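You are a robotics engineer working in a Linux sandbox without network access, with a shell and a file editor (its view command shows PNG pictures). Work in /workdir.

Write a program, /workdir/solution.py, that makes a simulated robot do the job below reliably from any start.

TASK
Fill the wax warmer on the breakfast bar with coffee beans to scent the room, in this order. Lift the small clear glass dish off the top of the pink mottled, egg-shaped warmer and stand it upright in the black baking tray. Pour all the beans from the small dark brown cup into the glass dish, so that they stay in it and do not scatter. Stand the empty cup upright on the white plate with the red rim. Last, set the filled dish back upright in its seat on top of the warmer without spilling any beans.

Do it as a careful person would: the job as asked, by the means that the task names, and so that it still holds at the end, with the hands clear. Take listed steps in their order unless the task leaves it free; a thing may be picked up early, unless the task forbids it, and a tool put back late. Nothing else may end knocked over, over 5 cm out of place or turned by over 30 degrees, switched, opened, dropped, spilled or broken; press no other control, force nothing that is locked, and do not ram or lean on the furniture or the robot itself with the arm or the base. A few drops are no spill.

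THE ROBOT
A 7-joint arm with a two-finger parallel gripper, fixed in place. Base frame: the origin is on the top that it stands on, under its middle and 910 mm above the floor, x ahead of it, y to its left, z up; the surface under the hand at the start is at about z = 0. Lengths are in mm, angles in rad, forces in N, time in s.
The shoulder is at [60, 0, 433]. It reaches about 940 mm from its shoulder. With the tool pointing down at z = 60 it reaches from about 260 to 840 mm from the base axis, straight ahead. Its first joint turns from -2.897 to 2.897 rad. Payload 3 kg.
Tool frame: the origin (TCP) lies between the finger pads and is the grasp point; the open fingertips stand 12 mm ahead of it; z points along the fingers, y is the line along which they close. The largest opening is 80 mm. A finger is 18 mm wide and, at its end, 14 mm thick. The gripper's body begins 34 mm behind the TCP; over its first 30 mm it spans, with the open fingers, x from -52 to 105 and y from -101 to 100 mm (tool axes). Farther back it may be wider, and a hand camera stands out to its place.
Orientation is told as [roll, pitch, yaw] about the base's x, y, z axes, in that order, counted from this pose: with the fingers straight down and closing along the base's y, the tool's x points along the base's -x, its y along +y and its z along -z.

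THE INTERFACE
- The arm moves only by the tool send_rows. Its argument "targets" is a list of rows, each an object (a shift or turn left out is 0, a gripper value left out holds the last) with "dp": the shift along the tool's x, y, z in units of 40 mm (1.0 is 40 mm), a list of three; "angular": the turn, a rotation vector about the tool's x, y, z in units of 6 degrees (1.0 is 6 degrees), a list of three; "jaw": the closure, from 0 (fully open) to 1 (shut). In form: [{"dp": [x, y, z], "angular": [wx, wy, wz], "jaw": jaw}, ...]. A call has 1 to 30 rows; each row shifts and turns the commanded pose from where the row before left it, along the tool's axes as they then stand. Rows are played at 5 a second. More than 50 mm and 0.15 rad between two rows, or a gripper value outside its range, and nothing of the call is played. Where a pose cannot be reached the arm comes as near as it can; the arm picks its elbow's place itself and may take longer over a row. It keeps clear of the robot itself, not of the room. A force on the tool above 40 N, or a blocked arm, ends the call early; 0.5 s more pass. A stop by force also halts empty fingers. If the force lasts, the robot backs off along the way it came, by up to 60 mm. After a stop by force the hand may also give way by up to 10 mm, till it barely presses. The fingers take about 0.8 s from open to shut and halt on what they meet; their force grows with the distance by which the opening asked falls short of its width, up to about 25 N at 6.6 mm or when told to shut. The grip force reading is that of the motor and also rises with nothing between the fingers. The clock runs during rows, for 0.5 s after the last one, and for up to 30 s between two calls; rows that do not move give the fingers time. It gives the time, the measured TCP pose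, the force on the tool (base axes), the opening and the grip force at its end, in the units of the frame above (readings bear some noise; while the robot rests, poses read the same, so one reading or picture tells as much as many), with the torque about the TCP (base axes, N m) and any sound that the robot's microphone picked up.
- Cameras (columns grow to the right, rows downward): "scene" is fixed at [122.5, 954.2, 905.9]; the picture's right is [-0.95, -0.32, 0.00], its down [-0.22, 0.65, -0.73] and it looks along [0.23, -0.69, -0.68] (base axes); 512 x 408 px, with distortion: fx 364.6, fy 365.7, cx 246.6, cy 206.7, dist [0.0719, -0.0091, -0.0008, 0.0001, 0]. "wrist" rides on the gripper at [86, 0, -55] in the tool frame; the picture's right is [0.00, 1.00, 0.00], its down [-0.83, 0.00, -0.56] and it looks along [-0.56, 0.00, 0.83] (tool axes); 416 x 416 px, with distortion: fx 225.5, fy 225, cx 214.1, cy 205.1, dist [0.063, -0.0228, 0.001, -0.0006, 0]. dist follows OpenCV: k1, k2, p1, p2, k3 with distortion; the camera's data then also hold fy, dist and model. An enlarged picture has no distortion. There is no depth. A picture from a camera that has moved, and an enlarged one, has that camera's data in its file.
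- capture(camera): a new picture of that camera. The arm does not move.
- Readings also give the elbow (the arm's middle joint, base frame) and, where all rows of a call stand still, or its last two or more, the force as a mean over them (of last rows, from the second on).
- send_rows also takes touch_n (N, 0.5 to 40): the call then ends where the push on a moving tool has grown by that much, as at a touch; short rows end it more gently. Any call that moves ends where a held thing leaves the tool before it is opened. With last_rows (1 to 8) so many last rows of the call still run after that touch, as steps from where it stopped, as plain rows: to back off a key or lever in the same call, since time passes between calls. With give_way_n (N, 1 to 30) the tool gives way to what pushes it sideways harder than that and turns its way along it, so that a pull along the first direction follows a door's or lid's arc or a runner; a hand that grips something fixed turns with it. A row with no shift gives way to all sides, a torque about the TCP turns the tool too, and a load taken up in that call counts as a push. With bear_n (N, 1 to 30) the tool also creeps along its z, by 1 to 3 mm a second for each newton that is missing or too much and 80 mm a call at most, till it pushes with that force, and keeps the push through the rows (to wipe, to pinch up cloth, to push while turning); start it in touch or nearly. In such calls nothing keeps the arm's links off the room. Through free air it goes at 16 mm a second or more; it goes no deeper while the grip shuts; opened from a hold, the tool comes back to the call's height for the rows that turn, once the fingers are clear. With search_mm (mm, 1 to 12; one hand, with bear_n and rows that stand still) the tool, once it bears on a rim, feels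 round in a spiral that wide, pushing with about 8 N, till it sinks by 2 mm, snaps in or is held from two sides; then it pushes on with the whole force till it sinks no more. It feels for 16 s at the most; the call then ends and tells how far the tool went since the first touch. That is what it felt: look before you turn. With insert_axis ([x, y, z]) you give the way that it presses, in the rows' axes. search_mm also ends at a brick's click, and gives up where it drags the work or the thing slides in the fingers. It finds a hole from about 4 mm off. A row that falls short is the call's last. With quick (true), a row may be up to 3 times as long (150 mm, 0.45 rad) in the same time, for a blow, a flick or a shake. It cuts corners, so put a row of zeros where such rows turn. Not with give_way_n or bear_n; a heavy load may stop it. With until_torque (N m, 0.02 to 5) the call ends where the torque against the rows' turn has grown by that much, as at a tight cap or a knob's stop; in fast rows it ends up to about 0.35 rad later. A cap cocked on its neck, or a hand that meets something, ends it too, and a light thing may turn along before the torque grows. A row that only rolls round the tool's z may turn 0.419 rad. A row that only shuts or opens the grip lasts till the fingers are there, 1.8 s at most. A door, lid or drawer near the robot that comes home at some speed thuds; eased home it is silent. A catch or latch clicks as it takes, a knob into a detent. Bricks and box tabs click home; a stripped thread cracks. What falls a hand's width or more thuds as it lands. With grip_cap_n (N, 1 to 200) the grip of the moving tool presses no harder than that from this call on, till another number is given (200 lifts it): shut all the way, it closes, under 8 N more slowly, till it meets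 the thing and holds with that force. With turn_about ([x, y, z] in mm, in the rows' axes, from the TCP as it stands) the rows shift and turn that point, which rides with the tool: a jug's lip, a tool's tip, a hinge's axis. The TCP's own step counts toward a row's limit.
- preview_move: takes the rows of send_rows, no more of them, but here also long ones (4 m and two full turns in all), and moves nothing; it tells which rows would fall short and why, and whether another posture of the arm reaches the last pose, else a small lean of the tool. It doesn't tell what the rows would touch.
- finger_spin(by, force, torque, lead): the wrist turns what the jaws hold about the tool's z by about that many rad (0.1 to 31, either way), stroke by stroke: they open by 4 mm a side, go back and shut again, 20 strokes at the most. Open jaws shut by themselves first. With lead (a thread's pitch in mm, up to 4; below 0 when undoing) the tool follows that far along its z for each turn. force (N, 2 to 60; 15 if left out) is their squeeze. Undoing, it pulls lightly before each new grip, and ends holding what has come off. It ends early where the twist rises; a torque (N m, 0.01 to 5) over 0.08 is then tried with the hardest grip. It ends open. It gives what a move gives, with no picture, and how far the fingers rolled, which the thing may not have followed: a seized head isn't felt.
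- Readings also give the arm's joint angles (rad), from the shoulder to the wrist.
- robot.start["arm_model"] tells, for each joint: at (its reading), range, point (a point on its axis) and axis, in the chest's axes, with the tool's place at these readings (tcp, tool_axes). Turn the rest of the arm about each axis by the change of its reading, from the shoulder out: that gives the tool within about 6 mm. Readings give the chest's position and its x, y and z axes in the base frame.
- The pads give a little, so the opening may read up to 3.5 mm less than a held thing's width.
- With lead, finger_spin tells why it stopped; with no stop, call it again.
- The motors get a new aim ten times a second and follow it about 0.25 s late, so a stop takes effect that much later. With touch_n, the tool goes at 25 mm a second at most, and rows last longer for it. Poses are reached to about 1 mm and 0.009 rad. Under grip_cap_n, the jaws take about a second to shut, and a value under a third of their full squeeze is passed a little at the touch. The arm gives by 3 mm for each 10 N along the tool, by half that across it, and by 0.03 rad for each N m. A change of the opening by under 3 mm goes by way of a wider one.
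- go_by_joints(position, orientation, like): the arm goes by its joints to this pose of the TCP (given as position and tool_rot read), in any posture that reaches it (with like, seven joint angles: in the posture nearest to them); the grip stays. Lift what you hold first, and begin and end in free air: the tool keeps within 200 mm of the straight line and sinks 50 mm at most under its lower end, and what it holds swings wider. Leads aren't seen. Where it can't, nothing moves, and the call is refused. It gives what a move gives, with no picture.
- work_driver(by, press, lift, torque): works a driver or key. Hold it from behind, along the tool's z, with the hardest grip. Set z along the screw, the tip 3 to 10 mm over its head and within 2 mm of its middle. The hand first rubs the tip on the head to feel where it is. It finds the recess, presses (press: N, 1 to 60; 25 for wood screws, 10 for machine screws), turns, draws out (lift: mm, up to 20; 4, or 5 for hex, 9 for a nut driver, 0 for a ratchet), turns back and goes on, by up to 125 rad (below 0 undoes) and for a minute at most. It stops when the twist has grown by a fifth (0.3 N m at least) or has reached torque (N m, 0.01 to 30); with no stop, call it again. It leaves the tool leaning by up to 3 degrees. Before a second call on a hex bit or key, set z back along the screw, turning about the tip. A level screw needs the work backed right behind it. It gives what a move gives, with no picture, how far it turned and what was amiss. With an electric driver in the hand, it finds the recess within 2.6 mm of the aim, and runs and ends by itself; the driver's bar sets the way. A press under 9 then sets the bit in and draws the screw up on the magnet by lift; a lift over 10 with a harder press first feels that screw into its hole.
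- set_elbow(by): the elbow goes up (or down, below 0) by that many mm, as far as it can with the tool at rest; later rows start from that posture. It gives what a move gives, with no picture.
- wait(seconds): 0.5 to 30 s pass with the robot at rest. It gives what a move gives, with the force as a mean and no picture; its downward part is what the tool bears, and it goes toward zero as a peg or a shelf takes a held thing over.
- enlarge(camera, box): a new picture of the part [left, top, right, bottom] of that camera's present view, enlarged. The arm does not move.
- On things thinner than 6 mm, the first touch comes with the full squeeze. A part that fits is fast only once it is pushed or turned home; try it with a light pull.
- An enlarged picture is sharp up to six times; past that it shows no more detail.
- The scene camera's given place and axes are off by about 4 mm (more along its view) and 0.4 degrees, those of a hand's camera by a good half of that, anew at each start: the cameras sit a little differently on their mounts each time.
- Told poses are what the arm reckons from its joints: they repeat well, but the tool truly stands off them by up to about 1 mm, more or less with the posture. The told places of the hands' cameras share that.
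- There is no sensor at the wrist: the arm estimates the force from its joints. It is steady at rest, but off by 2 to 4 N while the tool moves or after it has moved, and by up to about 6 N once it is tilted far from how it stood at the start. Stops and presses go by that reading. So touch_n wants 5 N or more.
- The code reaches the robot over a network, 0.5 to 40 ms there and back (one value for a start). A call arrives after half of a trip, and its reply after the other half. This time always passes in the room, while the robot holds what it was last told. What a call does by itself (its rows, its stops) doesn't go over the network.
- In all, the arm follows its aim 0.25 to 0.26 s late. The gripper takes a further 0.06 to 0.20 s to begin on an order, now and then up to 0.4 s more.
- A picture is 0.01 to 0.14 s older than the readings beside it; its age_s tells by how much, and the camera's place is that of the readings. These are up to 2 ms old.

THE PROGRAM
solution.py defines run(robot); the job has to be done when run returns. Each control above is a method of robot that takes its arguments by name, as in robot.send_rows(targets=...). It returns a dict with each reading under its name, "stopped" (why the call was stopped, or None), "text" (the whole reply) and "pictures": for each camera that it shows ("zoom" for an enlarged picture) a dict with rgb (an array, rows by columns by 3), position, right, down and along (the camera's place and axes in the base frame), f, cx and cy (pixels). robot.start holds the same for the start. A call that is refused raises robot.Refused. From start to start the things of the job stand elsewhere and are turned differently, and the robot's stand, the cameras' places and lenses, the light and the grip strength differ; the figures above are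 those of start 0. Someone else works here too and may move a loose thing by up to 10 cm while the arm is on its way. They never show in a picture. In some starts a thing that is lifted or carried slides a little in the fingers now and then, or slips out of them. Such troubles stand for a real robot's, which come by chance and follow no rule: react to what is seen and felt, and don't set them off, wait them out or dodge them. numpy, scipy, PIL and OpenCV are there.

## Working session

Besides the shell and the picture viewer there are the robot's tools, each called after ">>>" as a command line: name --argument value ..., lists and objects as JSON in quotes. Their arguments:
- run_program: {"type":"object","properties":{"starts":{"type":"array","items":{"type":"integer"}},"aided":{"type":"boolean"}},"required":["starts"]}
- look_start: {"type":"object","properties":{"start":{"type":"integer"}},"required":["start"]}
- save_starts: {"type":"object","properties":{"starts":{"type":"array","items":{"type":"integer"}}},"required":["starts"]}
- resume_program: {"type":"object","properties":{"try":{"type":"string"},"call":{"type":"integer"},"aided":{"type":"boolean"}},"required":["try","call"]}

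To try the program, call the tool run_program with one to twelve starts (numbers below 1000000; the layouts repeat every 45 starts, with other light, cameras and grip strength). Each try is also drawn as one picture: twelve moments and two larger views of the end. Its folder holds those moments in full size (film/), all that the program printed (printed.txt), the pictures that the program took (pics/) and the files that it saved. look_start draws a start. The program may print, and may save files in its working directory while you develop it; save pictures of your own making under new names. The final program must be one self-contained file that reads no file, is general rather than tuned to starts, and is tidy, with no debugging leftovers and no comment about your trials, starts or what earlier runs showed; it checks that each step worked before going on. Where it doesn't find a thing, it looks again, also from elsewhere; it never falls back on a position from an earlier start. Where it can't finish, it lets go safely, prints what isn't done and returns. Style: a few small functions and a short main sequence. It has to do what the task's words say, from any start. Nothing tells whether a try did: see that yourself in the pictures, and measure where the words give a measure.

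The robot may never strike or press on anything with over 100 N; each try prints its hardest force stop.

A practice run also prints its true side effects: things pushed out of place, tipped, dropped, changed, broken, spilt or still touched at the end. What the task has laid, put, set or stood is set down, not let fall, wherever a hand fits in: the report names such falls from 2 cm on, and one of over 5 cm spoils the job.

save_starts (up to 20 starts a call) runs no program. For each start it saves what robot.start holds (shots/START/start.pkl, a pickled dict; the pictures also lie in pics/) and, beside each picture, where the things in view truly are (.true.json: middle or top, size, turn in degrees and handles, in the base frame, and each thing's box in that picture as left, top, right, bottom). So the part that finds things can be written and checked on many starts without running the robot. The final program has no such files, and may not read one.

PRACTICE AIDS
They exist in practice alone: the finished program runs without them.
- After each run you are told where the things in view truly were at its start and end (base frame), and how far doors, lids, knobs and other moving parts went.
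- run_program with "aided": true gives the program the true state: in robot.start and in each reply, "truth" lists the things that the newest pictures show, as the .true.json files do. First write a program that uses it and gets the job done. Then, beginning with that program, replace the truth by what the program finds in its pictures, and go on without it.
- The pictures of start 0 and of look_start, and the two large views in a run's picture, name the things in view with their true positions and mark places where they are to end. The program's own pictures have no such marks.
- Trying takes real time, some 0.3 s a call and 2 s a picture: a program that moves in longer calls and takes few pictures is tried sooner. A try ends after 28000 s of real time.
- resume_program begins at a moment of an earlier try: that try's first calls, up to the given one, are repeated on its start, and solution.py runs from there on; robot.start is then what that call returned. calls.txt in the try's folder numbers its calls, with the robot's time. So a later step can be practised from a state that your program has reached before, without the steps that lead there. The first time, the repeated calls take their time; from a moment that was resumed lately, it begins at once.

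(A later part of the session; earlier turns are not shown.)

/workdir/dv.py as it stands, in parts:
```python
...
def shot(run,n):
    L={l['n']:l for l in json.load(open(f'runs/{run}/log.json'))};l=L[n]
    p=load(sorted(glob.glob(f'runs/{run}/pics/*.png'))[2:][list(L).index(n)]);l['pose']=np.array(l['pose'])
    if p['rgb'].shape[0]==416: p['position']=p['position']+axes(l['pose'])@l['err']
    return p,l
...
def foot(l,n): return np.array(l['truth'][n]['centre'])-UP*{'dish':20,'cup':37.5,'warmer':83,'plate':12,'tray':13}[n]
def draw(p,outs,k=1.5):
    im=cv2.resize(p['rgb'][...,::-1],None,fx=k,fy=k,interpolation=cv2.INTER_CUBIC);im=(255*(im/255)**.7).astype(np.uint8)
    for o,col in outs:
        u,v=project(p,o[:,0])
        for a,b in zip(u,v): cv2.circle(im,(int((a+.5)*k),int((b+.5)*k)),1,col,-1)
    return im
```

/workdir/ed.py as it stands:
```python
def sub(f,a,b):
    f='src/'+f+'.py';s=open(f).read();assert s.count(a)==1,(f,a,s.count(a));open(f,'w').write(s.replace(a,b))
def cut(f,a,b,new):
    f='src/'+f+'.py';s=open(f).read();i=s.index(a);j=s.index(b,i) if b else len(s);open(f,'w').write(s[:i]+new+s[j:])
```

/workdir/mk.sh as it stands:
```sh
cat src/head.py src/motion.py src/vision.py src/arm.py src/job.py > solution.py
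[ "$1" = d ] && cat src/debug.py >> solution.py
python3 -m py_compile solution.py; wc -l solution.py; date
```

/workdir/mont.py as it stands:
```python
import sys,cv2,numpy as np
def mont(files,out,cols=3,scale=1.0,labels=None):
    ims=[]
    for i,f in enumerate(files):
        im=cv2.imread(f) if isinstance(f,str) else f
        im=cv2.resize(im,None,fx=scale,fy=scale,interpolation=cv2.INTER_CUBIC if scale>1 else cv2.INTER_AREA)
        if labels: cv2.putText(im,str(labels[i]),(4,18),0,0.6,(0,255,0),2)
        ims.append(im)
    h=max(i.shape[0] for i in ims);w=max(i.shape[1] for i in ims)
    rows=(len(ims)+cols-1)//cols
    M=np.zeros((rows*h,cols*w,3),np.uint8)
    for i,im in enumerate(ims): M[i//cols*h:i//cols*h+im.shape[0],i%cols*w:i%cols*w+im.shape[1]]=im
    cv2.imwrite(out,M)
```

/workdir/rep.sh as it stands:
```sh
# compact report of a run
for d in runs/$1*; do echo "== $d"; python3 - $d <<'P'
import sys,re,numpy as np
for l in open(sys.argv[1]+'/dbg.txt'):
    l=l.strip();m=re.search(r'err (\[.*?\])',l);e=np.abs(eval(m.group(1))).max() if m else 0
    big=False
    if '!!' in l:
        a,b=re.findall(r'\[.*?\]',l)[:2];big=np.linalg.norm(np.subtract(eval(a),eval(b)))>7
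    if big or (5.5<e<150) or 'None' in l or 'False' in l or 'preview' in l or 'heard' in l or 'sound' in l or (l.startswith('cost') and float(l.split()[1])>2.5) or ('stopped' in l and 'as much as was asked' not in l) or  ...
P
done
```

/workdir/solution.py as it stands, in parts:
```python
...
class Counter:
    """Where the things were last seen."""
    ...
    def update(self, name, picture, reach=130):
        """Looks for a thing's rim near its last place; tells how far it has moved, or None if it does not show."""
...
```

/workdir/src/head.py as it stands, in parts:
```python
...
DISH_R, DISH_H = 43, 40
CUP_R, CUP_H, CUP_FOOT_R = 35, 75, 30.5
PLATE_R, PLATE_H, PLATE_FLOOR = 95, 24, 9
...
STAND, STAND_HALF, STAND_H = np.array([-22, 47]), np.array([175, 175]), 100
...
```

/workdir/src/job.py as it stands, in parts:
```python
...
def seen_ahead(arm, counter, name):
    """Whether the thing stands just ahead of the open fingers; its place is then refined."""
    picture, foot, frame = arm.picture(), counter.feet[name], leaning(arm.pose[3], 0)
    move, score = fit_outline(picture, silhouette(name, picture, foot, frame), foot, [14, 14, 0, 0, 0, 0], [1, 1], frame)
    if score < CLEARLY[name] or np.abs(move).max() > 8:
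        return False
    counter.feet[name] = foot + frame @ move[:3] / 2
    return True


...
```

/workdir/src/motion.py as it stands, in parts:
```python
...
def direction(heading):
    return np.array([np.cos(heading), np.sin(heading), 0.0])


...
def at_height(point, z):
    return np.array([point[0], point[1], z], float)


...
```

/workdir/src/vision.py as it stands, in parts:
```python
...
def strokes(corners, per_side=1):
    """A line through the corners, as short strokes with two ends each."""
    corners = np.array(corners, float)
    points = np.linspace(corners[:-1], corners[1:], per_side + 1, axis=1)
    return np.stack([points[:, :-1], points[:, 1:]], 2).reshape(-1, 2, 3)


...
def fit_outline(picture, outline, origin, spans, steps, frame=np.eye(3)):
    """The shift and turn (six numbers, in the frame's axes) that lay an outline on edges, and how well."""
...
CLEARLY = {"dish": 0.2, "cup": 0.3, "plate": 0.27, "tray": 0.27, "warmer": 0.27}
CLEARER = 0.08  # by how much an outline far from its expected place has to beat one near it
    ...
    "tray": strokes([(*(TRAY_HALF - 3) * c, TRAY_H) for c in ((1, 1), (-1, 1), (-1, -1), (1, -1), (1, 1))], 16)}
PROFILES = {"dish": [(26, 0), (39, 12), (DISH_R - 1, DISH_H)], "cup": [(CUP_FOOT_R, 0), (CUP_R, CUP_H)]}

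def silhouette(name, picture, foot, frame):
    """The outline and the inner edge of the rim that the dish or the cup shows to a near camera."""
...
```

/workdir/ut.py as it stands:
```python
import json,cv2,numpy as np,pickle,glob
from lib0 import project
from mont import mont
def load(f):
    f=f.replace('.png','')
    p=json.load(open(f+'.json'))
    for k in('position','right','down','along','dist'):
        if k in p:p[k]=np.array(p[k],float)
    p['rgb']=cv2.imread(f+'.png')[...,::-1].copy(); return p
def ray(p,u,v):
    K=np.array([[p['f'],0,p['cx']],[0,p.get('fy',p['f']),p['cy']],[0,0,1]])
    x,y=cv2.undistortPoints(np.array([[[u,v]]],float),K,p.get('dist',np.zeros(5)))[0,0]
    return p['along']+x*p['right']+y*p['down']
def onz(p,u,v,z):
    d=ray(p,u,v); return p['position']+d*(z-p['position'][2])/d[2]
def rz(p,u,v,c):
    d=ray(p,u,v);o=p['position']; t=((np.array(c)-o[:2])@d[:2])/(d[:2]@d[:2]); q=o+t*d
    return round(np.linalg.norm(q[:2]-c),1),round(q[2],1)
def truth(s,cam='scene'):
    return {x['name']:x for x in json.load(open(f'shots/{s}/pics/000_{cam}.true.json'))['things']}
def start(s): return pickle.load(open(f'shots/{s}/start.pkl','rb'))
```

View /workdir/v/g.png

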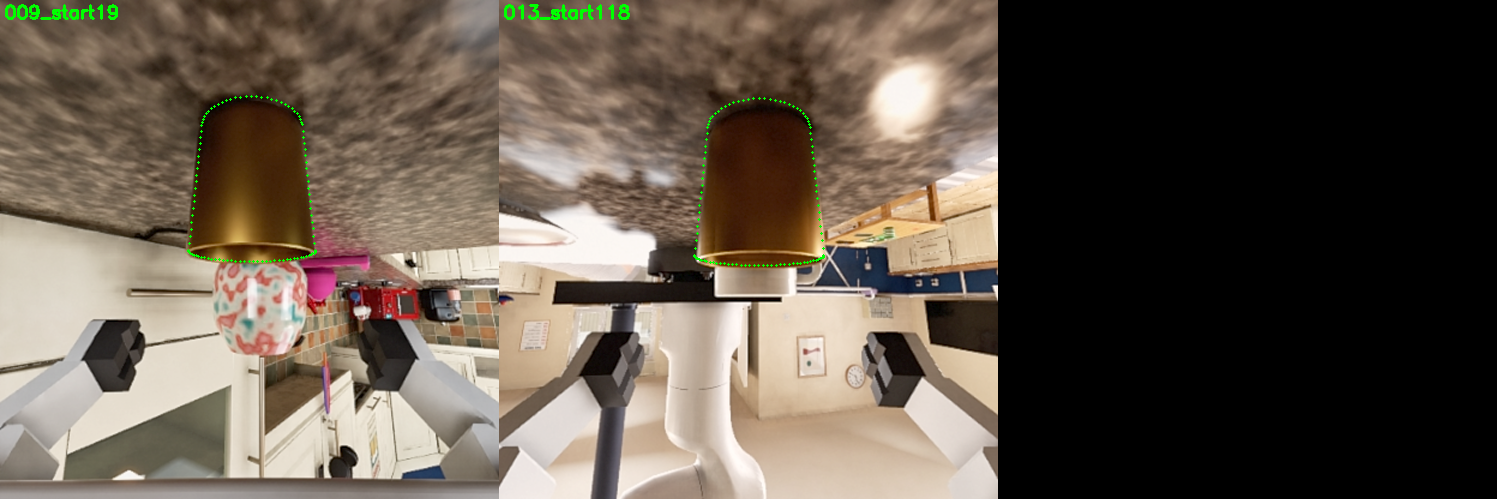

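```bash
cd /workdir && cat > e.py <<'E'
from ed import *
sub('vision','[(CUP_FOOT_R, 0), (CUP_R, CUP_H)]','[(30, 0), (CUP_R - 0.5, CUP_H)]')
sub('head','CUP_R, CUP_H, CUP_FOOT_R = 35, 75, 30.5','CUP_R, CUP_H = 35, 75')
cut('job','    move, score = fit_outline(picture, silhouette(name','    return True','''    outline = silhouette(name, picture, foot, frame)
    (move, score), (_, rival) = (fit_outline(picture, outline, foot, [span, span, 1, 0, 0, 0], [1, 1], frame)
                                 for span in (3, 16))
    if score < max(CLEARLY[name], rival - CLEARER):
        return False
    counter.feet[name] = foot + frame @ at_height(move, 0) / 2
''')
E
python3 e.py; grep -n CUP_FOOT_R src/{head,motion,vision,arm,job}.py; cat > a2.py <<'E'
exec(open('dv.py').read())
import pickle,types
A=pickle.load(open('ahead.pkl','rb'));rng=np.random.default_rng(0)
for name in('cup','dish'):
  for d in(2,8,12,20,40,60):
    R=[];E=[]
    for n,l,p in A:
        if n!=name: continue
        for k in range(2):
            arm=types.SimpleNamespace(picture=lambda:p,pose=l['pose']);c=Counter();a=rng.uniform(0,6.28);c.feet[n]=foot(l,n)+d*direction(a)
            R.append(seen_ahead(arm,c,n));E.append(np.linalg.norm(c.feet[n]-foot(l,n)))
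    print(name,d,np.mean(R).round(2),len(R),np.mean(E).round(1),np.max(E).round(1))
E
python3 a2.py
```

```text
cup 2 1.0 48 1.3 2.9
cup 8 0.46 48 6.8 8.0
cup 12 0.15 48 11.6 12.0
cup 20 0.02 48 20.0 22.0
cup 40 0.02 48 40.0 42.1
cup 60 0.0 48 60.0 60.0
dish 2 1.0 88 1.2 2.6
dish 8 0.22 88 7.4 8.1
dish 12 0.03 88 12.0 14.6
dish 20 0.02 88 20.0 21.7
dish 40 0.0 88 40.0 40.0
dish 60 0.0 88 60.0 60.0
```

```bash
cd /workdir && sh mk.sh d
```

```text
838 solution.py
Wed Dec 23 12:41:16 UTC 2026
```

>>> run_program --starts '[119,90,91,93,94,95,98,100,101,102,103,104]' --aided true

```text
start 119: the program ran to its end; ended at 241 s after 141 calls; force stops 0; side effects: none; picture: runs/014_start119/film.png
truly, at the start (base frame, mm): wax dish middle [749.0, 481.0, 185.0], turned -45.0 degrees; baking tray middle [272.0, 275.0, 13.0], turned 51.0 degrees; coffee bean cup middle [706.0, 344.0, 38.0], turned 87.0 degrees; side plate middle [290.0, -181.0, 12.0], turned -41.0 degrees
truly, at the end (base frame, mm): wax dish middle [751.0, 479.0, 185.0], turned -122.0 degrees; baking tray middle [272.0, 275.0, 13.0], turned 51.0 degrees; coffee bean cup middle [290.0, -181.0, 47.0], turned 96.0 degrees; side plate middle [290.0, -181.0, 12.0], turned -41.0 degrees
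truly, parts that move: wax warmer button slides from 0 (shut) to 3 (open) mm: -0 at the start, -0 to -0 on the way, -0 at the end; odds and ends drawer slides from 0 (shut) to 220 (open) mm: 0 at the start, 0 to 0 on the way, 0 at the end
Done: the filled dish sits on the warmer and the empty cup stands on the plate.

start 90: the program ran to its end; ended at 204 s after 131 calls; force stops 0; side effects: none; picture: runs/014_start90/film.png
truly, at the start (base frame, mm): wax dish middle [820.0, 260.0, 185.0], turned -90.0 degrees; baking tray middle [493.0, 311.0, 13.0], turned 34.0 degrees; coffee bean cup middle [488.0, -69.0, 38.0], turned 88.0 degrees; side plate middle [135.0, 401.0, 12.0], turned 77.0 degrees
truly, at the end (base frame, mm): wax dish middle [818.0, 265.0, 185.0], turned -79.0 degrees; baking tray middle [493.0, 311.0, 13.0], turned 34.0 degrees; coffee bean cup middle [135.0, 401.0, 47.0], turned -168.0 degrees; side plate middle [135.0, 401.0, 12.0], turned 77.0 degrees
truly, parts that move: wax warmer button slides from 0 (shut) to 3 (open) mm: -0 at the start, -0 to -0 on the way, -0 at the end; odds and ends drawer slides from 0 (shut) to 220 (open) mm: 0 at the start, 0 to 0 on the way, 0 at the end
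Done: the filled dish sits on the warmer and the empty cup stands on the plate.

start 91: the program ran to its end; ended at 341 s after 206 calls; force stops 0; side effects: none; picture: runs/014_start91/film.png
truly, at the start (base frame, mm): wax dish middle [764.0, -396.0, 185.0], turned -135.0 degrees; baking tray middle [589.0, -111.0, 13.0], turned -119.0 degrees; coffee bean cup middle [486.0, -391.0, 38.0], turned -16.0 degrees; side plate middle [187.0, 190.0, 12.0], turned 113.0 degrees
truly, at the end (base frame, mm): wax dish middle [591.0, -110.0, 24.0], turned -139.0 degrees; baking tray middle [589.0, -111.0, 13.0], turned -119.0 degrees; coffee bean cup middle [483.0, -401.0, 38.0], turned -19.0 degrees; side plate middle [187.0, 190.0, 12.0], turned 113.0 degrees
truly, parts that move: odds and ends drawer slides from 0 (shut) to 220 (open) mm: 0 at the start, 0 to 0 on the way, 0 at the end; wax warmer button slides from 0 (shut) to 3 (open) mm: -0 at the start, -0 to -0 on the way, -0 at the end
Trouble: the arm has no clear way.
Trouble: the arm has no clear way.
Trouble: the arm has no clear way.
Trouble: the arm has no clear way.
Trouble: the arm has no clear way.
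Not done: stand the cup on the plate; set the dish back on the warmer; draw the hand clear.

start 93: the program ran to its end; ended at 225 s after 138 calls; force stops 0; side effects: none; picture: runs/014_start93/film.png
truly, at the start (base frame, mm): wax dish middle [820.0, 260.0, 185.0], turned -90.0 degrees; baking tray middle [375.0, 221.0, 13.0], turned -93.0 degrees; coffee bean cup middle [518.0, -56.0, 38.0], turned -20.0 degrees; side plate middle [7.0, 357.0, 12.0], turned -169.0 degrees
truly, at the end (base frame, mm): wax dish middle [820.0, 262.0, 185.0], turned 87.0 degrees; baking tray middle [375.0, 221.0, 13.0], turned -93.0 degrees; coffee bean cup middle [8.0, 356.0, 47.0], turned 96.0 degrees; side plate middle [7.0, 357.0, 12.0], turned -169.0 degrees
truly, parts that move: wax warmer button slides from 0 (shut) to 3 (open) mm: -0 at the start, -0 to -0 on the way, -0 at the end; odds and ends drawer slides from 0 (shut) to 220 (open) mm: 0 at the start, 0 to 0 on the way, 0 at the end
Done: the filled dish sits on the warmer and the empty cup stands on the plate.

start 94: the program ran to its end; ended at 256 s after 144 calls; force stops 0; side effects: none; picture: runs/014_start94/film.png
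truly, at the start (base frame, mm): wax dish middle [679.0, 410.0, 185.0], turned -45.0 degrees; baking tray middle [414.0, 55.0, 13.0], turned -155.0 degrees; coffee bean cup middle [655.0, -102.0, 38.0], turned -108.0 degrees; side plate middle [191.0, -208.0, 12.0], turned -88.0 degrees
truly, at the end (base frame, mm): wax dish middle [681.0, 408.0, 185.0], turned -124.0 degrees; baking tray middle [414.0, 55.0, 13.0], turned -155.0 degrees; coffee bean cup middle [193.0, -208.0, 47.0], turned 70.0 degrees; side plate middle [191.0, -208.0, 12.0], turned -88.0 degrees
truly, parts that move: wax warmer button slides from 0 (shut) to 3 (open) mm: -0 at the start, -0 to -0 on the way, -0 at the end; odds and ends drawer slides from 0 (shut) to 220 (open) mm: 0 at the start, 0 to 0 on the way, 0 at the end
Done: the filled dish sits on the warmer and the empty cup stands on the plate.

start 95: the program ran to its end; ended at 243 s after 160 calls; force stops 0; side effects: none; picture: runs/014_start95/film.png
truly, at the start (base frame, mm): wax dish middle [820.0, 260.0, 185.0], turned -90.0 degrees; baking tray middle [561.0, 423.0, 13.0], turned -172.0 degrees; coffee bean cup middle [646.0, 87.0, 38.0], turned 126.0 degrees; side plate middle [224.0, 394.0, 12.0], turned 52.0 degrees
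truly, at the end (base frame, mm): wax dish middle [819.0, 263.0, 185.0], turned -42.0 degrees; baking tray middle [561.0, 423.0, 13.0], turned -172.0 degrees; coffee bean cup middle [222.0, 395.0, 47.0], turned -145.0 degrees; side plate middle [224.0, 394.0, 12.0], turned 52.0 degrees
truly, parts that move: wax warmer button slides from 0 (shut) to 3 (open) mm: -0 at the start, -0 to -0 on the way, -0 at the end; odds and ends drawer slides from 0 (shut) to 220 (open) mm: 0 at the start, 0 to 0 on the way, 0 at the end
Trouble: the dish does not stand in the middle of the tray.
Done: the filled dish sits on the warmer and the empty cup stands on the plate.

start 98: the program ran to its end; ended at 211 s after 134 calls; force stops 0; side effects: none; picture: runs/014_start98/film.png
truly, at the start (base frame, mm): wax dish middle [820.0, 260.0, 185.0], turned -90.0 degrees; baking tray middle [490.0, 369.0, 13.0], turned -79.0 degrees; coffee bean cup middle [493.0, -20.0, 38.0], turned 154.0 degrees; side plate middle [86.0, 315.0, 12.0], turned 104.0 degrees
truly, at the end (base frame, mm): wax dish middle [819.0, 263.0, 185.0], turned -34.0 degrees; baking tray middle [490.0, 369.0, 13.0], turned -79.0 degrees; coffee bean cup middle [87.0, 313.0, 47.0], turned -102.0 degrees; side plate middle [86.0, 315.0, 12.0], turned 104.0 degrees
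truly, parts that move: wax warmer button slides from 0 (shut) to 3 (open) mm: -0 at the start, -0 to -0 on the way, -0 at the end; odds and ends drawer slides from 0 (shut) to 220 (open) mm: 0 at the start, 0 to 0 on the way, 0 at the end
Done: the filled dish sits on the warmer and the empty cup stands on the plate.

start 100: the program ran to its end; ended at 263 s after 166 calls; force stops 0; side effects: none; picture: runs/014_start100/film.png
truly, at the start (base frame, mm): wax dish middle [764.0, -396.0, 185.0], turned -135.0 degrees; baking tray middle [634.0, -97.0, 13.0], turned 106.0 degrees; coffee bean cup middle [310.0, -408.0, 38.0], turned -114.0 degrees; side plate middle [194.0, 185.0, 12.0], turned 28.0 degrees
truly, at the end (base frame, mm): wax dish middle [765.0, -392.0, 185.0], turned -37.0 degrees; baking tray middle [634.0, -97.0, 13.0], turned 106.0 degrees; coffee bean cup middle [193.0, 185.0, 47.0], turned 55.0 degrees; side plate middle [194.0, 185.0, 12.0], turned 28.0 degrees
truly, parts that move: odds and ends drawer slides from 0 (shut) to 220 (open) mm: 0 at the start, 0 to 0 on the way, 0 at the end; wax warmer button slides from 0 (shut) to 3 (open) mm: -0 at the start, -0 to -0 on the way, -0 at the end
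Trouble: the dish does not stand in the middle of the tray.
Done: the filled dish sits on the warmer and the empty cup stands on the plate.

start 101: the program ran to its end; ended at 200 s after 124 calls; force stops 0; side effects: none; picture: runs/014_start101/film.png
truly, at the start (base frame, mm): wax dish middle [820.0, 260.0, 185.0], turned -90.0 degrees; baking tray middle [511.0, 375.0, 13.0], turned 113.0 degrees; coffee bean cup middle [506.0, 7.0, 38.0], turned 128.0 degrees; side plate middle [188.0, 462.0, 12.0], turned 46.0 degrees
truly, at the end (base frame, mm): wax dish middle [820.0, 263.0, 185.0], turned -78.0 degrees; baking tray middle [511.0, 375.0, 13.0], turned 113.0 degrees; coffee bean cup middle [188.0, 462.0, 47.0], turned -155.0 degrees; side plate middle [188.0, 462.0, 12.0], turned 46.0 degrees
truly, parts that move: wax warmer button slides from 0 (shut) to 3 (open) mm: -0 at the start, -0 to -0 on the way, -0 at the end; odds and ends drawer slides from 0 (shut) to 220 (open) mm: 0 at the start, 0 to 0 on the way, 0 at the end
Done: the filled dish sits on the warmer and the empty cup stands on the plate.

start 102: the program ran to its end; ended at 217 s after 133 calls; force stops 0; side effects: none; picture: runs/014_start102/film.png
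truly, at the start (base frame, mm): wax dish middle [820.0, 260.0, 185.0], turned -90.0 degrees; baking tray middle [528.0, 433.0, 13.0], turned -135.0 degrees; coffee bean cup middle [480.0, 2.0, 38.0], turned 114.0 degrees; side plate middle [134.0, 370.0, 12.0], turned -43.0 degrees
truly, at the end (base frame, mm): wax dish middle [819.0, 263.0, 185.0], turned -42.0 degrees; baking tray middle [528.0, 433.0, 13.0], turned -135.0 degrees; side plate middle [134.0, 370.0, 12.0], turned -43.0 degrees
truly, parts that move: wax warmer button slides from 0 (shut) to 3 (open) mm: -0 at the start, -0 to -0 on the way, -0 at the end; odds and ends drawer slides from 0 (shut) to 220 (open) mm: 0 at the start, 0 to 0 on the way, 0 at the end
Done: the filled dish sits on the warmer and the empty cup stands on the plate.

start 103: the program ran to its end; ended at 205 s after 131 calls; force stops 0; side effects: none; picture: runs/014_start103/film.png
truly, at the start (base frame, mm): wax dish middle [820.0, 260.0, 185.0], turned -90.0 degrees; baking tray middle [484.0, 295.0, 13.0], turned 64.0 degrees; coffee bean cup middle [528.0, 4.0, 38.0], turned 59.0 degrees; side plate middle [139.0, 424.0, 12.0], turned -5.0 degrees
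truly, at the end (base frame, mm): wax dish middle [820.0, 263.0, 185.0], turned -42.0 degrees; baking tray middle [484.0, 295.0, 13.0], turned 64.0 degrees; coffee bean cup middle [140.0, 424.0, 47.0], turned 138.0 degrees; side plate middle [139.0, 424.0, 12.0], turned -5.0 degrees
truly, parts that move: wax warmer button slides from 0 (shut) to 3 (open) mm: -0 at the start, -0 to -0 on the way, -0 at the end; odds and ends drawer slides from 0 (shut) to 220 (open) mm: 0 at the start, 0 to 0 on the way, 0 at the end
Done: the filled dish sits on the warmer and the empty cup stands on the plate.

start 104: the program ran to its end; ended at 193 s after 124 calls; force stops 0; side effects: none; picture: runs/014_start104/film.png
truly, at the start (base frame, mm): wax dish middle [820.0, 260.0, 185.0], turned -90.0 degrees; baking tray middle [522.0, 283.0, 13.0], turned -168.0 degrees; coffee bean cup middle [571.0, 27.0, 38.0], turned 104.0 degrees; side plate middle [204.0, 443.0, 12.0], turned -13.0 degrees
truly, at the end (base frame, mm): wax dish middle [819.0, 264.0, 185.0], turned -68.0 degrees; baking tray middle [522.0, 283.0, 13.0], turned -168.0 degrees; coffee bean cup middle [205.0, 444.0, 47.0], turned -174.0 degrees; side plate middle [204.0, 443.0, 12.0], turned -13.0 degrees
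truly, parts that move: wax warmer button slides from 0 (shut) to 3 (open) mm: -0 at the start, -0 to -0 on the way, -0 at the end; odds and ends drawer slides from 0 (shut) to 220 (open) mm: 0 at the start, 0 to 0 on the way, 0 at the end
Done: the filled dish sits on the warmer and the empty cup stands on the plate.
```

```bash
cd /workdir; sh rep.sh 014; grep survey runs/014_start91/dbg.txt; sed -n '/pic 6[0-9]/,/pic 11[0-9]/p' runs/014_start91/dbg.txt | cut -c1-200; grep -E "@|MOVED" runs/014_start90/dbg.txt | tail -8;  grep -E "@grip" runs/014_start119/dbg.txt
```

```text
== runs/014_start100
   !! MOVED dish [634.0, -98.0, 24.0] [643.0, -161.0, 24.0] tilt 0 call 45 hand was [582, -71, 272] now [600.4, -47.1, 81.1]
   cpu 38.627829925
== runs/014_start101
   cpu 28.18086266
== runs/014_start102
   cpu 27.695710252
== runs/014_start103
   @grip dish pic 37 [0.29, 0.29] [-3.8, 39.6, 30.1] 0.0 err [0.3, 6.7, -0.3] lean -0.2 1
   cpu 28.93476064
== runs/014_start104
   cpu 28.762540216
== runs/014_start119
   cpu 28.482609121
== runs/014_start90
   cpu 27.348274399
== runs/014_start91
   cost 12.64 n 0
   cost 16.38 n 0
   cost 15.35 n 0
   cost 16.41 n 0
   cost 16.48 n 0
   cpu 30.613387962
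== runs/014_start93
   !! MOVED dish [375.0, 220.0, 24.0] [377.0, 227.0, 24.0] tilt 0 call 120 hand was [345, 247, 33] now [344.6, 246.7, 33.1]
   cpu 27.592648737
== runs/014_start94
   cpu 29.063839252
== runs/014_start95
   !! MOVED dish [561.0, 424.0, 24.0] [609.0, 446.0, 24.0] tilt 0 call 50 hand was [502, 429, 149] now [501.9, 429.8, 81.9]
   cpu 39.720628557
== runs/014_start98
   !! MOVED dish [820.0, 260.0, 185.0] [814.0, 264.0, 185.0] tilt 0 call 33 hand was [787, 239, 194] now [787.1, 238.7, 194.3]
   cpu 28.16091486
   @survey {'warmer': [-12.0, 0.0], 'plate': [5.0, -2.5], 'tray': [1.8, -0.8], 'cup': [-2.0, 0.2], 'mug': [159.0, -196.0, 0.0]}
   @grip cup pic 65 [0.43, 0.43] [-2.2, 0.0, 62.4] 45.2 err [-0.0, 0.7, 0.8] lean 66.5 66
   @update dish pic 66 moved 0.2 scores [0.4, 0.4] err [1.3, 0.5]
67 100.6 [583, -154, 96] [78, -20, 0] F [-1, 1, -2] w 69.8 q [0.1, 0.7, -0.3, 2.2, -0.4, 0.4, -1.1] inhand [17, 0, 20] tilt 64   
68 103.1 [586, -138, 92] [78, -47, 0] F [-1, 1, -2] w 69.4 q [0.5, 0.9, -0.6, 2.0, -0.6, 0.7, -0.8] inhand [17, 1, 20] tilt 91   
   @grip cup pic 69 [0.56, 0.56] [-0.7, 0.0, 62.9] 43.3 err [0.8, 0.4, 0.4] lean 90.1 91
70 109.8 [592, -115, 95] [78, -83, 0] F [-4, 2, -3] w 69.4 q [0.7, 1.2, -0.6, 1.7, -0.6, 1.2, -0.6] inhand [17, 0, 20] tilt 127   
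71 111.1 [590, -116, 96] [78, -83, 0] F [-3, 2, -2] w 69.4 q [0.7, 1.2, -0.6, 1.7, -0.6, 1.2, -0.6] inhand [17, 0, 20] tilt 127   
72 114.8 [583, -153, 96] [78, -22, 0] F [0, 1, -1] w 69.4 q [0.1, 0.7, -0.4, 2.2, -0.4, 0.4, -1.1] inhand [16, 0, 20] tilt 66   
73 116.5 [662, -129, 101] [78, -21, 0] F [-1, 0, -1] w 69.4 q [0.1, 0.8, -0.3, 1.9, -0.3, 0.6, -1.2] inhand [17, 1, 20] tilt 66   
   cost 12.64 n 0
75 118.2 [662, -129, 132] [78, -21, 0] F [-1, 1, -1] w 69.4 q [0.1, 0.7, -0.3, 1.9, -0.4, 0.6, -1.2] inhand [16, 1, 20] tilt 66   
   cost 0.07 n 95
77 123.1 [485, -392, 108] [47, 43, 0] F [-1, 1, 2] w 69.4 q [-1.3, 0.8, 0.4, 1.9, 0.6, 0.8, -2.3] inhand [17, 0, 20] tilt 1   
78 123.8 [486, -393, 97] [47, 43, 0] F [-1, 1, 3] w 69.4 q [-1.3, 0.8, 0.4, 1.9, 0.6, 0.8, -2.3] inhand [17, 0, 20] tilt 1   
   @grip cup pic 79 [0.44, 0.44] [2.6, 0.0, 59.3] 39.8 err [-1.9, -2.1, 4.5] lean -3.5 1
80 125.2 [488, -390, 84] [47, 39, 0] F [1, 1, 1] w 69.4 q [-1.3, 0.9, 0.4, 1.9, 0.6, 0.7, -2.3] inhand [17, 0, 20] tilt 5   
81 128.0 [488, -390, 66] [47, 40, 0] F [0, 2, 3] w 69.4 q [-1.3, 0.9, 0.4, 1.9, 0.6, 0.7, -2.3] inhand [17, 0, 20] tilt 4  stopped in row 12: the force on the tool changed by as much as was asked; the
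82 129.3 [488, -390, 66] [47, 40, 0] F [0, 1, 3] w 69.4 q [-1.3, 0.9, 0.4, 1.9, 0.6, 0.7, -2.3] inhand [17, 0, 20] tilt 4  stopped in row 4: the force on the tool changed by as much as was asked; the 
   !! MOVED cup [488.0, -390.0, 40.0] [486.0, -392.0, 38.0] tilt 0 call 83 hand was [488, -390, 66] now [488.4, -389.9, 65.7]
83 130.2 [488, -390, 66] [47, 40, 0] F [0, 1, 2] w 80.0 q [-1.3, 0.9, 0.4, 1.9, 0.6, 0.7, -2.3]    
84 132.6 [451, -430, 121] [47, 40, 0] F [-1, 0, 3] w 80.0 q [-1.3, 0.8, 0.4, 1.9, 0.6, 0.8, -2.3]    
   cost 0.12 n 178
86 135.8 [449, -430, 380] [47, 40, 0] F [0, 1, 2] w 80.0 q [-1.4, 0.3, 0.4, 1.9, 0.6, 1.2, -2.1]    
87 142.3 [290, 222, 379] [54, -15, 0] F [0, 0, 2] w 80.0 q [-0.2, -0.8, 0.9, 2.6, 0.5, 1.4, -0.7]    
88 144.7 [226, 236, 381] [55, -22, 0] F [0, 0, -1] w 80.0 q [0.0, -0.8, 0.9, 2.6, 0.4, 1.5, -0.5]    
89 146.2 [226, 236, 240] [55, -22, 0] F [-2, 0, -1] w 80.0 q [-0.2, -0.5, 1.2, 2.8, 0.5, 1.0, -0.4]    
   @update plate pic 90 moved 4.3 scores [0.54, 0.54] err [1.8, 0.3]
91 147.7 [226, 236, 240] [55, -22, 0] F [-2, 0, 0] w 80.0 q [0.2, -0.3, 0.8, 2.8, 0.2, 0.9, -0.2]  ELBOW  
   cost 0.07 n 411
93 149.7 [275, 305, 300] [55, -22, 0] F [-1, 0, 0] w 80.0 q [0.1, -0.1, 0.8, 2.5, 0.1, 1.1, -0.1]    
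94 156.2 [514, -330, 298] [18, -22, 0] F [-1, 0, 0] w 80.0 q [-0.6, 0.3, 0.1, 1.9, -0.3, 1.1, -0.7]    
95 157.3 [508, -346, 301] [18, -21, 0] F [-1, 0, 1] w 80.0 q [-0.6, 0.3, 0.1, 1.9, -0.3, 1.1, -0.7]    
96 159.0 [543, -374, 162] [17, -22, 0] F [-1, 0, 1] w 80.0 q [-0.6, 0.7, 0.0, 1.7, -0.4, 1.0, -0.6]    
   @update cup pic 97 moved 0.2 scores [0.69, 0.69] err [0.7, 0.2]
98 159.9 [543, -375, 161] [17, -22, 0] F [-1, -2, 1] w 80.0 q [-0.6, 0.7, 0.0, 1.7, -0.4, 1.0, -0.6]    
   cost 0.08 n 78
100 164.9 [448, -434, 119] [47, 45, 0] F [0, 1, 3] w 80.0 q [-1.8, 1.0, 0.8, 1.9, 0.1, 0.8, -2.0]    
   @ahead cup pic 101 True 0.51 [-1.9, -0.5] err [0.3, -0.6]
102 169.3 [485, -394, 64] [47, 45, 0] F [-1, 1, 3] w 80.0 q [-1.7, 1.1, 0.8, 1.9, 0.1, 0.6, -2.0]    
103 170.7 [485, -394, 64] [47, 45, 0] F [-1, 1, 2] w 69.4 q [-1.7, 1.1, 0.8, 1.9, 0.1, 0.6, -2.0]    
104 172.6 [486, -394, 101] [47, 45, 0] F [1, 1, 1] w 69.4 q [-1.7, 1.1, 0.8, 1.9, 0.1, 0.7, -2.0] inhand [17, 0, 20] tilt 0   
   @grip cup pic 105 [0.51, 0.44] [-2.3, 0.0, 61.9] 42.6 err [0.9, 0.6, 2.1] lean -2.6 0
106 174.4 [485, -393, 102] [48, 45, 0] F [0, 1, 3] w 69.4 q [-1.2, 0.8, 0.3, 1.9, 0.8, 0.8, -2.4] inhand [17, 1, 20] tilt 0 ELBOW  
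   cost 16.38 n 0
107 176.0 [485, -394, 132] [48, 45, 0] F [0, 0, 1] w 69.4 q [-1.2, 0.7, 0.3, 1.9, 0.8, 0.9, -2.4] inhand [17, 1, 20] tilt 0   
   cost 0.01 n 75
109 177.0 [485, -394, 107] [47, 43, 0] F [0, 1, 3] w 69.4 q [-1.2, 0.8, 0.3, 1.9, 0.8, 0.8, -2.4] inhand [17, 1, 21] tilt 2   
110 177.7 [484, -395, 97] [47, 43, 0] F [-1, 0, 2] w 69.4 q [-1.2, 0.8, 0.3, 1.9, 0.8, 0.8, -2.4] inhand [18, 0, 20] tilt 3   
   @grip cup pic 111 [0.53, 0.53] [-2.5, 0.0, 62.3] 43.5 err [0.9, 0.9, 2.0] lean 0.9 3
   @update plate pic 95 moved 1.2 scores [0.68, 0.68] err [-1.4, 0.0]
   @update cup pic 99 moved 1.0 scores [0.76, 0.76] err [-2.3, -1.4]
   @update warmer pic 104 moved 0.3 scores [0.45, 0.45] err [0.1, -1.1]
   @update dish pic 108 moved 1.0 scores [0.76, 0.76] err [-1.5, -0.0]
   @ahead dish pic 112 True 0.59 [-1.1, 0.2] err [-1.7, -0.6]
   @grip dish pic 116 [0.42, 0.42] [0.0, 37.0, 28.2] 0.0 err [-1.3, -1.0, 0.2] lean -0.1 0
   @update warmer pic 120 moved 5.2 scores [0.51, 0.51] err [-2.3, 3.5]
   @update dish pic 128 moved 2.1 scores [0.27, 0.27] err [-2.3, -0.7]
   @grip dish pic 36 [0.32, 0.32] [0.0, -37.4, 29.2] -30.0 err [-1.2, 0.9, 0.1] lean 0.3 1
   @grip dish pic 43 [0.38, 0.4] [-0.4, -37.0, 34.8] -30.0 err [0.2, 1.4, 2.7] lean -0.1 12
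   @grip cup pic 69 [0.55, 0.51] [-3.6, 0.0, 61.6] 43.7 err [0.0, 1.3, 2.6] lean -1.0 1
   @grip cup pic 74 [0.61, 0.56] [-0.9, 0.0, 62.5] 42.2 err [0.8, -1.4, 0.7] lean 63.5 67
   @grip cup pic 78 [0.59, 0.59] [-2.0, 0.0, 62.5] 42.2 err [1.0, -1.4, -1.2] lean 91.9 95
   @grip cup pic 91 [0.56, 0.56] [-3.9, 0.0, 61.7] 43.1 err [-0.7, 1.7, 2.7] lean 0.9 3
   @grip dish pic 126 [0.5, 0.5] [-2.1, -36.1, 28.1] -30.0 err [-1.0, 1.0, 0.7] lean -0.0 0
```

View /workdir/runs/014_start91/film.png

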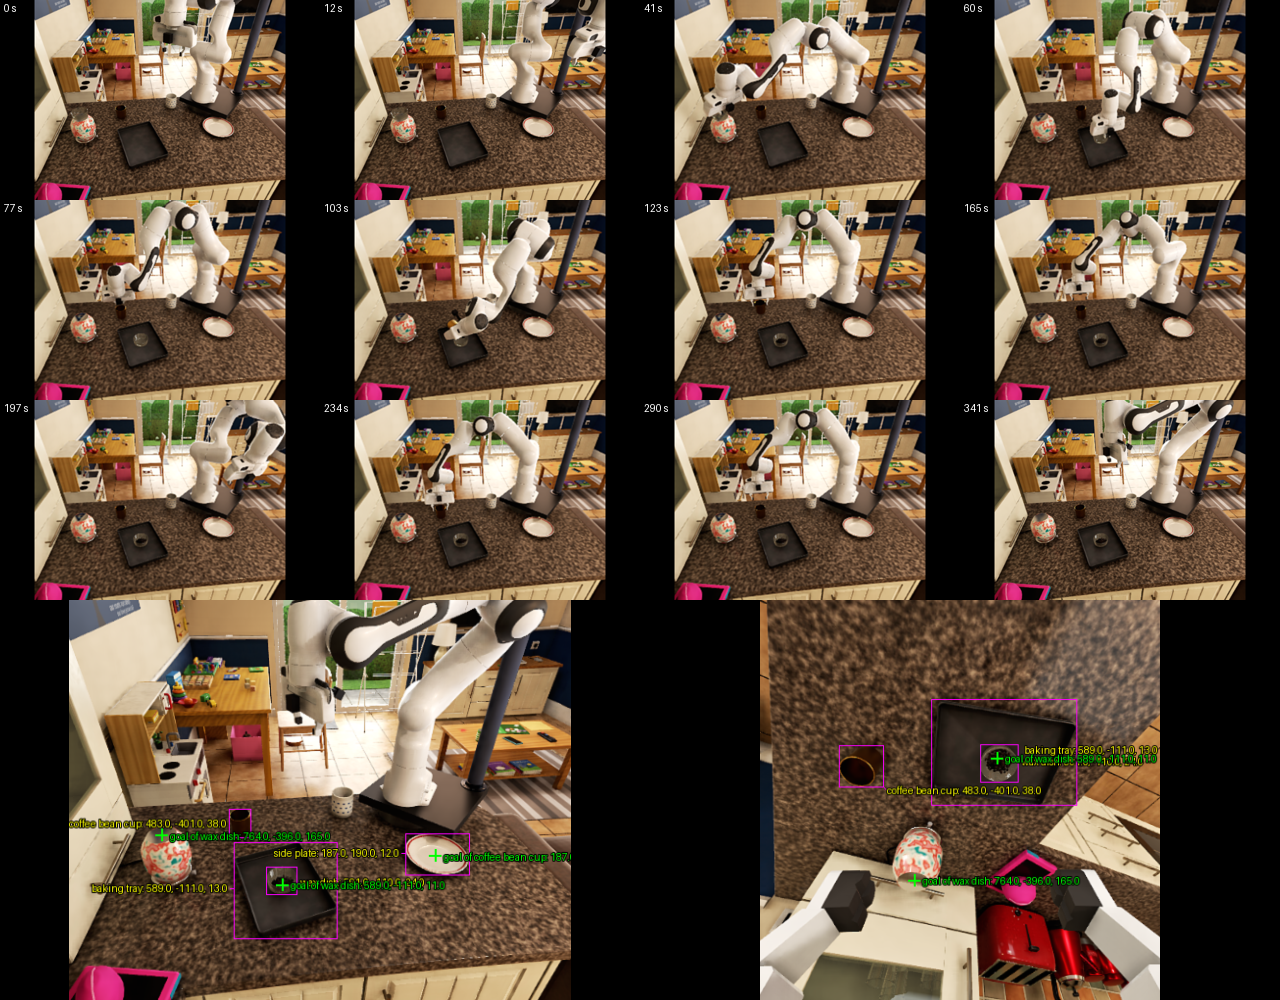

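```bash
cd /workdir && cat ut.py | head -30; grep -B3 -A8 "@update plate" runs/014_start100/dbg.txt | head -24 | cut -c1-200; cat > p1.py <<'E'
exec(open('dv.py').read())
ims=[]
for run,n in(('014_start91',90),('014_start91',1)):
    p,l=shot(run,n)
    box=[(*(STAND+STAND_HALF*c),z) for z in(0,STAND_H) for c in((1,1),(-1,1),(-1,-1),(1,-1),(1,1))]
    ims.append(draw(p,[(strokes(box,30),(0,255,0))],1.6))
mont(ims,'v/g.png',2)
E
python3 p1.py
```

```text
import json,cv2,numpy as np,pickle,glob
from lib0 import project
from mont import mont
def load(f):
    f=f.replace('.png','')
    p=json.load(open(f+'.json'))
    for k in('position','right','down','along','dist'):
        if k in p:p[k]=np.array(p[k],float)
    p['rgb']=cv2.imread(f+'.png')[...,::-1].copy(); return p
def ray(p,u,v):
    K=np.array([[p['f'],0,p['cx']],[0,p.get('fy',p['f']),p['cy']],[0,0,1]])
    x,y=cv2.undistortPoints(np.array([[[u,v]]],float),K,p.get('dist',np.zeros(5)))[0,0]
    return p['along']+x*p['right']+y*p['down']
def onz(p,u,v,z):
    d=ray(p,u,v); return p['position']+d*(z-p['position'][2])/d[2]
def rz(p,u,v,c):
    d=ray(p,u,v);o=p['position']; t=((np.array(c)-o[:2])@d[:2])/(d[:2]@d[:2]); q=o+t*d
    return round(np.linalg.norm(q[:2]-c),1),round(q[2],1)
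def truth(s,cam='scene'):
    return {x['name']:x for x in json.load(open(f'shots/{s}/pics/000_{cam}.true.json'))['things']}
def start(s): return pickle.load(open(f'shots/{s}/start.pkl','rb'))
113 167.0 [708, -92, 150] [95, -21, 0] F [-2, 2, 0] w 70.6 q [-0.1, 0.7, 0.0, 1.8, -0.7, 0.7, -1.2] inhand [17, 1, 21] tilt 66   
114 173.5 [367, 238, 225] [-162, 34, 0] F [1, 0, 0] w 70.6 q [-0.5, 0.4, 1.0, 2.4, -0.2, 1.2, -2.7] inhand [16, 1, 21] tilt 11   
115 176.0 [299, 246, 236] [-144, 43, 0] F [-2, 0, -1] w 70.6 q [-0.4, 0.4, 1.1, 2.4, -0.2, 1.3, -2.8] inhand [17, 0, 22] tilt 2   
   @update plate pic 116 moved 15.6 scores [0.58, 0.58] err [-2.2, -0.8]
117 178.7 [194, 185, 107] [-144, 43, 0] F [-1, -1, -1] w 70.6 q [-0.2, 0.6, 0.8, 2.7, -0.5, 0.9, -2.6] inhand [17, 0, 21] tilt 2   
   @grip cup pic 118 [0.57, 0.57] [-3.6, 0.0, 62.2] 43.3 err [-1.1, -1.0, 2.7] lean 0.4 2
119 179.8 [194, 186, 95] [-144, 43, 0] F [0, -1, -1] w 70.6 q [-0.2, 0.7, 0.8, 2.7, -0.6, 0.9, -2.5] inhand [17, 1, 21] tilt 2   
120 182.8 [195, 186, 74] [-144, 43, 0] F [-2, 0, 0] w 70.6 q [-0.1, 0.7, 0.7, 2.6, -0.6, 0.9, -2.5] inhand [17, 0, 22] tilt 1  stopped in row 13: the force on the tool changed by as much as was asked;
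121 183.7 [195, 186, 74] [-144, 43, 0] F [-2, 0, 0] w 79.9 q [-0.1, 0.7, 0.7, 2.6, -0.6, 0.9, -2.5]    
122 186.0 [240, 219, 130] [-144, 43, 0] F [-1, -1, 1] w 79.9 q [-0.2, 0.6, 0.9, 2.5, -0.4, 1.0, -2.6]    
123 187.5 [239, 219, 129] [-144, 43, 0] F [-1, -1, 2] w 79.9 q [0.3, 0.4, 0.4, 2.5, -0.1, 1.0, -2.9]  ELBOW  
   cost 0.65 n 131
--
126 196.6 [283, 297, 300] [107, 0, 0] F [-1, 2, 1] w 79.9 q [0.1, -0.4, 0.9, 2.8, 0.5, 0.7, -1.3]    
127 200.9 [276, 303, 300] [54, -22, 0] F [-1, -1, 0] w 79.9 q [-0.3, -0.3, 1.3, 2.5, 0.3, 1.2, -0.3]    
128 202.2 [227, 233, 241] [54, -22, 0] F [0, 0, 0] w 79.9 q [-0.1, -0.4, 1.2, 2.8, 0.5, 1.0, -0.4]    
   @update plate pic 129 moved 3.7 scores [0.53, 0.53] err [1.1, 0.8]
130 203.8 [227, 233, 242] [54, -22, 0] F [2, 0, 1] w 79.9 q [0.3, -0.2, 0.6, 2.8, 0.2, 0.9, -0.1]  ELBOW  
   cost 0.06 n 135
132 205.7 [277, 302, 300] [54, -22, 0] F [-2, 1, 2] w 79.9 q [0.3, -0.1, 0.6, 2.5, 0.1, 1.1, -0.1]    
133 207.8 [307, 297, 300] [40, -43, 0] F [-3, 0, 0] w 79.9 q [0.3, 0.2, 0.6, 2.2, 0.0, 1.5, 0.2]    
134 209.7 [258, 238, 144] [39, -43, 0] F [0, 0, -1] w 79.9 q [0.3, 0.4, 0.5, 2.5, -0.1, 1.1, 0.2]    
   @update cup pic 135 moved 3.1 scores [0.72, 0.72] err [1.1, 1.2]
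   cost 0.05 n 215
```

View /workdir/v/g.png

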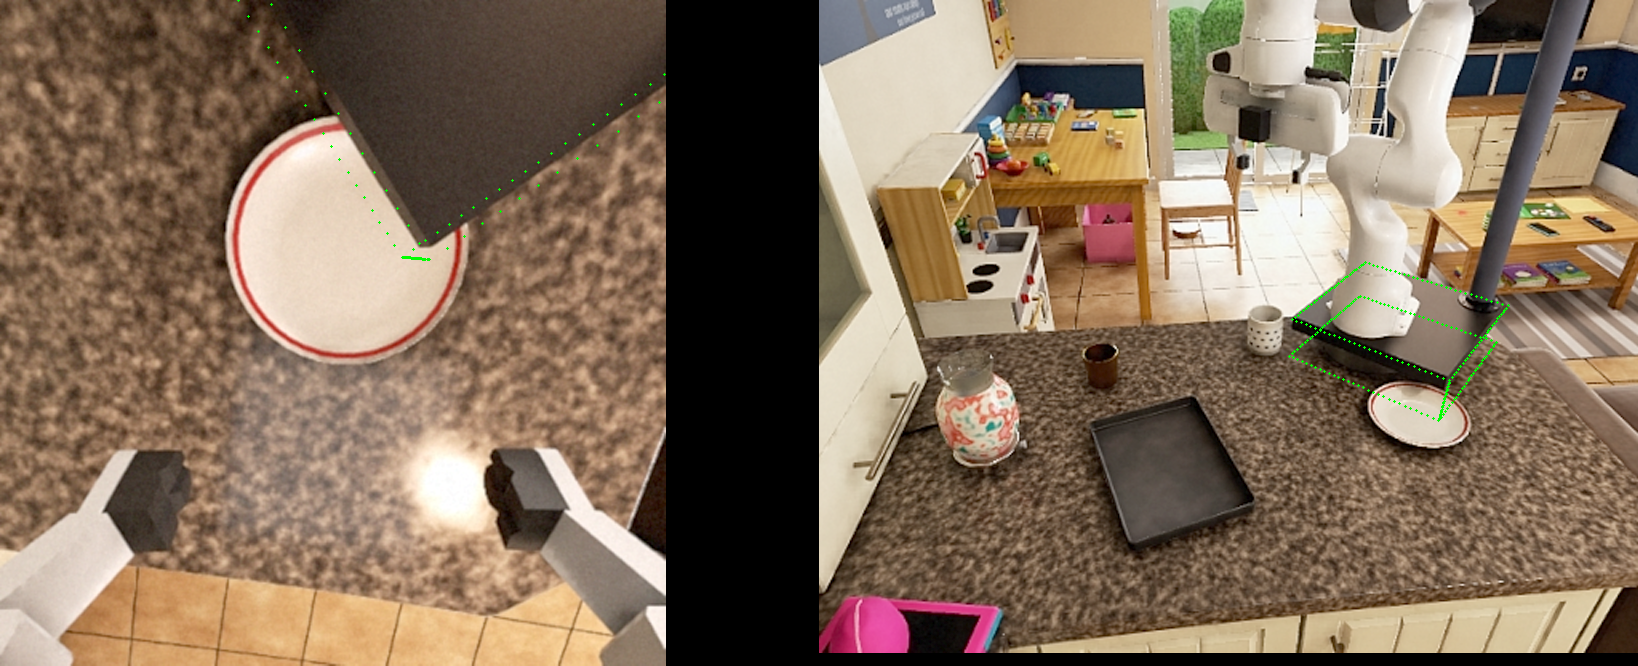

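```bash
cd /workdir && ls shots | wc -l; cat > p2.py <<'E'
exec(open('dv.py').read())
import pickle
L={}
for s in range(60):
    T={**truth(s,'wrist'),**truth(s)}
    L.setdefault(s%45,{}).update({k:T[n] for n,k in{'wax dish':'dish','baking tray':'tray','coffee bean cup':'cup','side plate':'plate','spotted mug':'mug'}.items() if n in T})
pickle.dump(L,open('layouts.pkl','wb'))
for n in('plate','tray','cup','mug'):
    d=[(round(float(np.hypot(*np.maximum(np.abs(np.array(L[s][n]['centre'][:2])-STAND)-STAND_HALF,0)))),s) for s in L if n in L[s]]
    print(n,len(d),sorted(d)[:12])
print(L[1]['plate'])
p,l=shot('014_start91',90)
im=p['rgb'][60:240,130:310].astype(float).mean(2);im=cv2.GaussianBlur(im,(0,0),1);m=np.median(im[70:110,40:80])
cv2.imwrite('v/g.png',cv2.resize(np.clip(128+(im-m)*12,0,255).astype(np.uint8),None,fx=4,fy=4))
E
python3 p2.py
```

```text
60
plate 45 [(34, 1), (41, 10), (64, 22), (86, 27), (89, 4), (89, 36), (93, 8), (94, 33), (101, 31), (102, 42), (104, 15), (107, 43)]
tray 45 [(69, 32), (91, 7), (92, 33), (130, 29), (154, 2), (157, 23), (159, 17), (179, 22), (196, 37), (205, 18), (222, 3), (261, 4)]
cup 45 [(244, 35), (253, 42), (309, 37), (311, 28), (319, 39), (321, 10), (327, 12), (335, 0), (340, 8), (344, 34), (353, 11), (365, 3)]
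mug 1 [(342, 4)]
{'name': 'side plate', 'centre': [187.0, 190.0, 12.0], 'size': [190.0, 190.0, 24.0], 'yaw': 113.0, 'tilt': 0, 'foot_top_z': [0.0, 24.0], 'box': [321, 270, 388, 318]}
```

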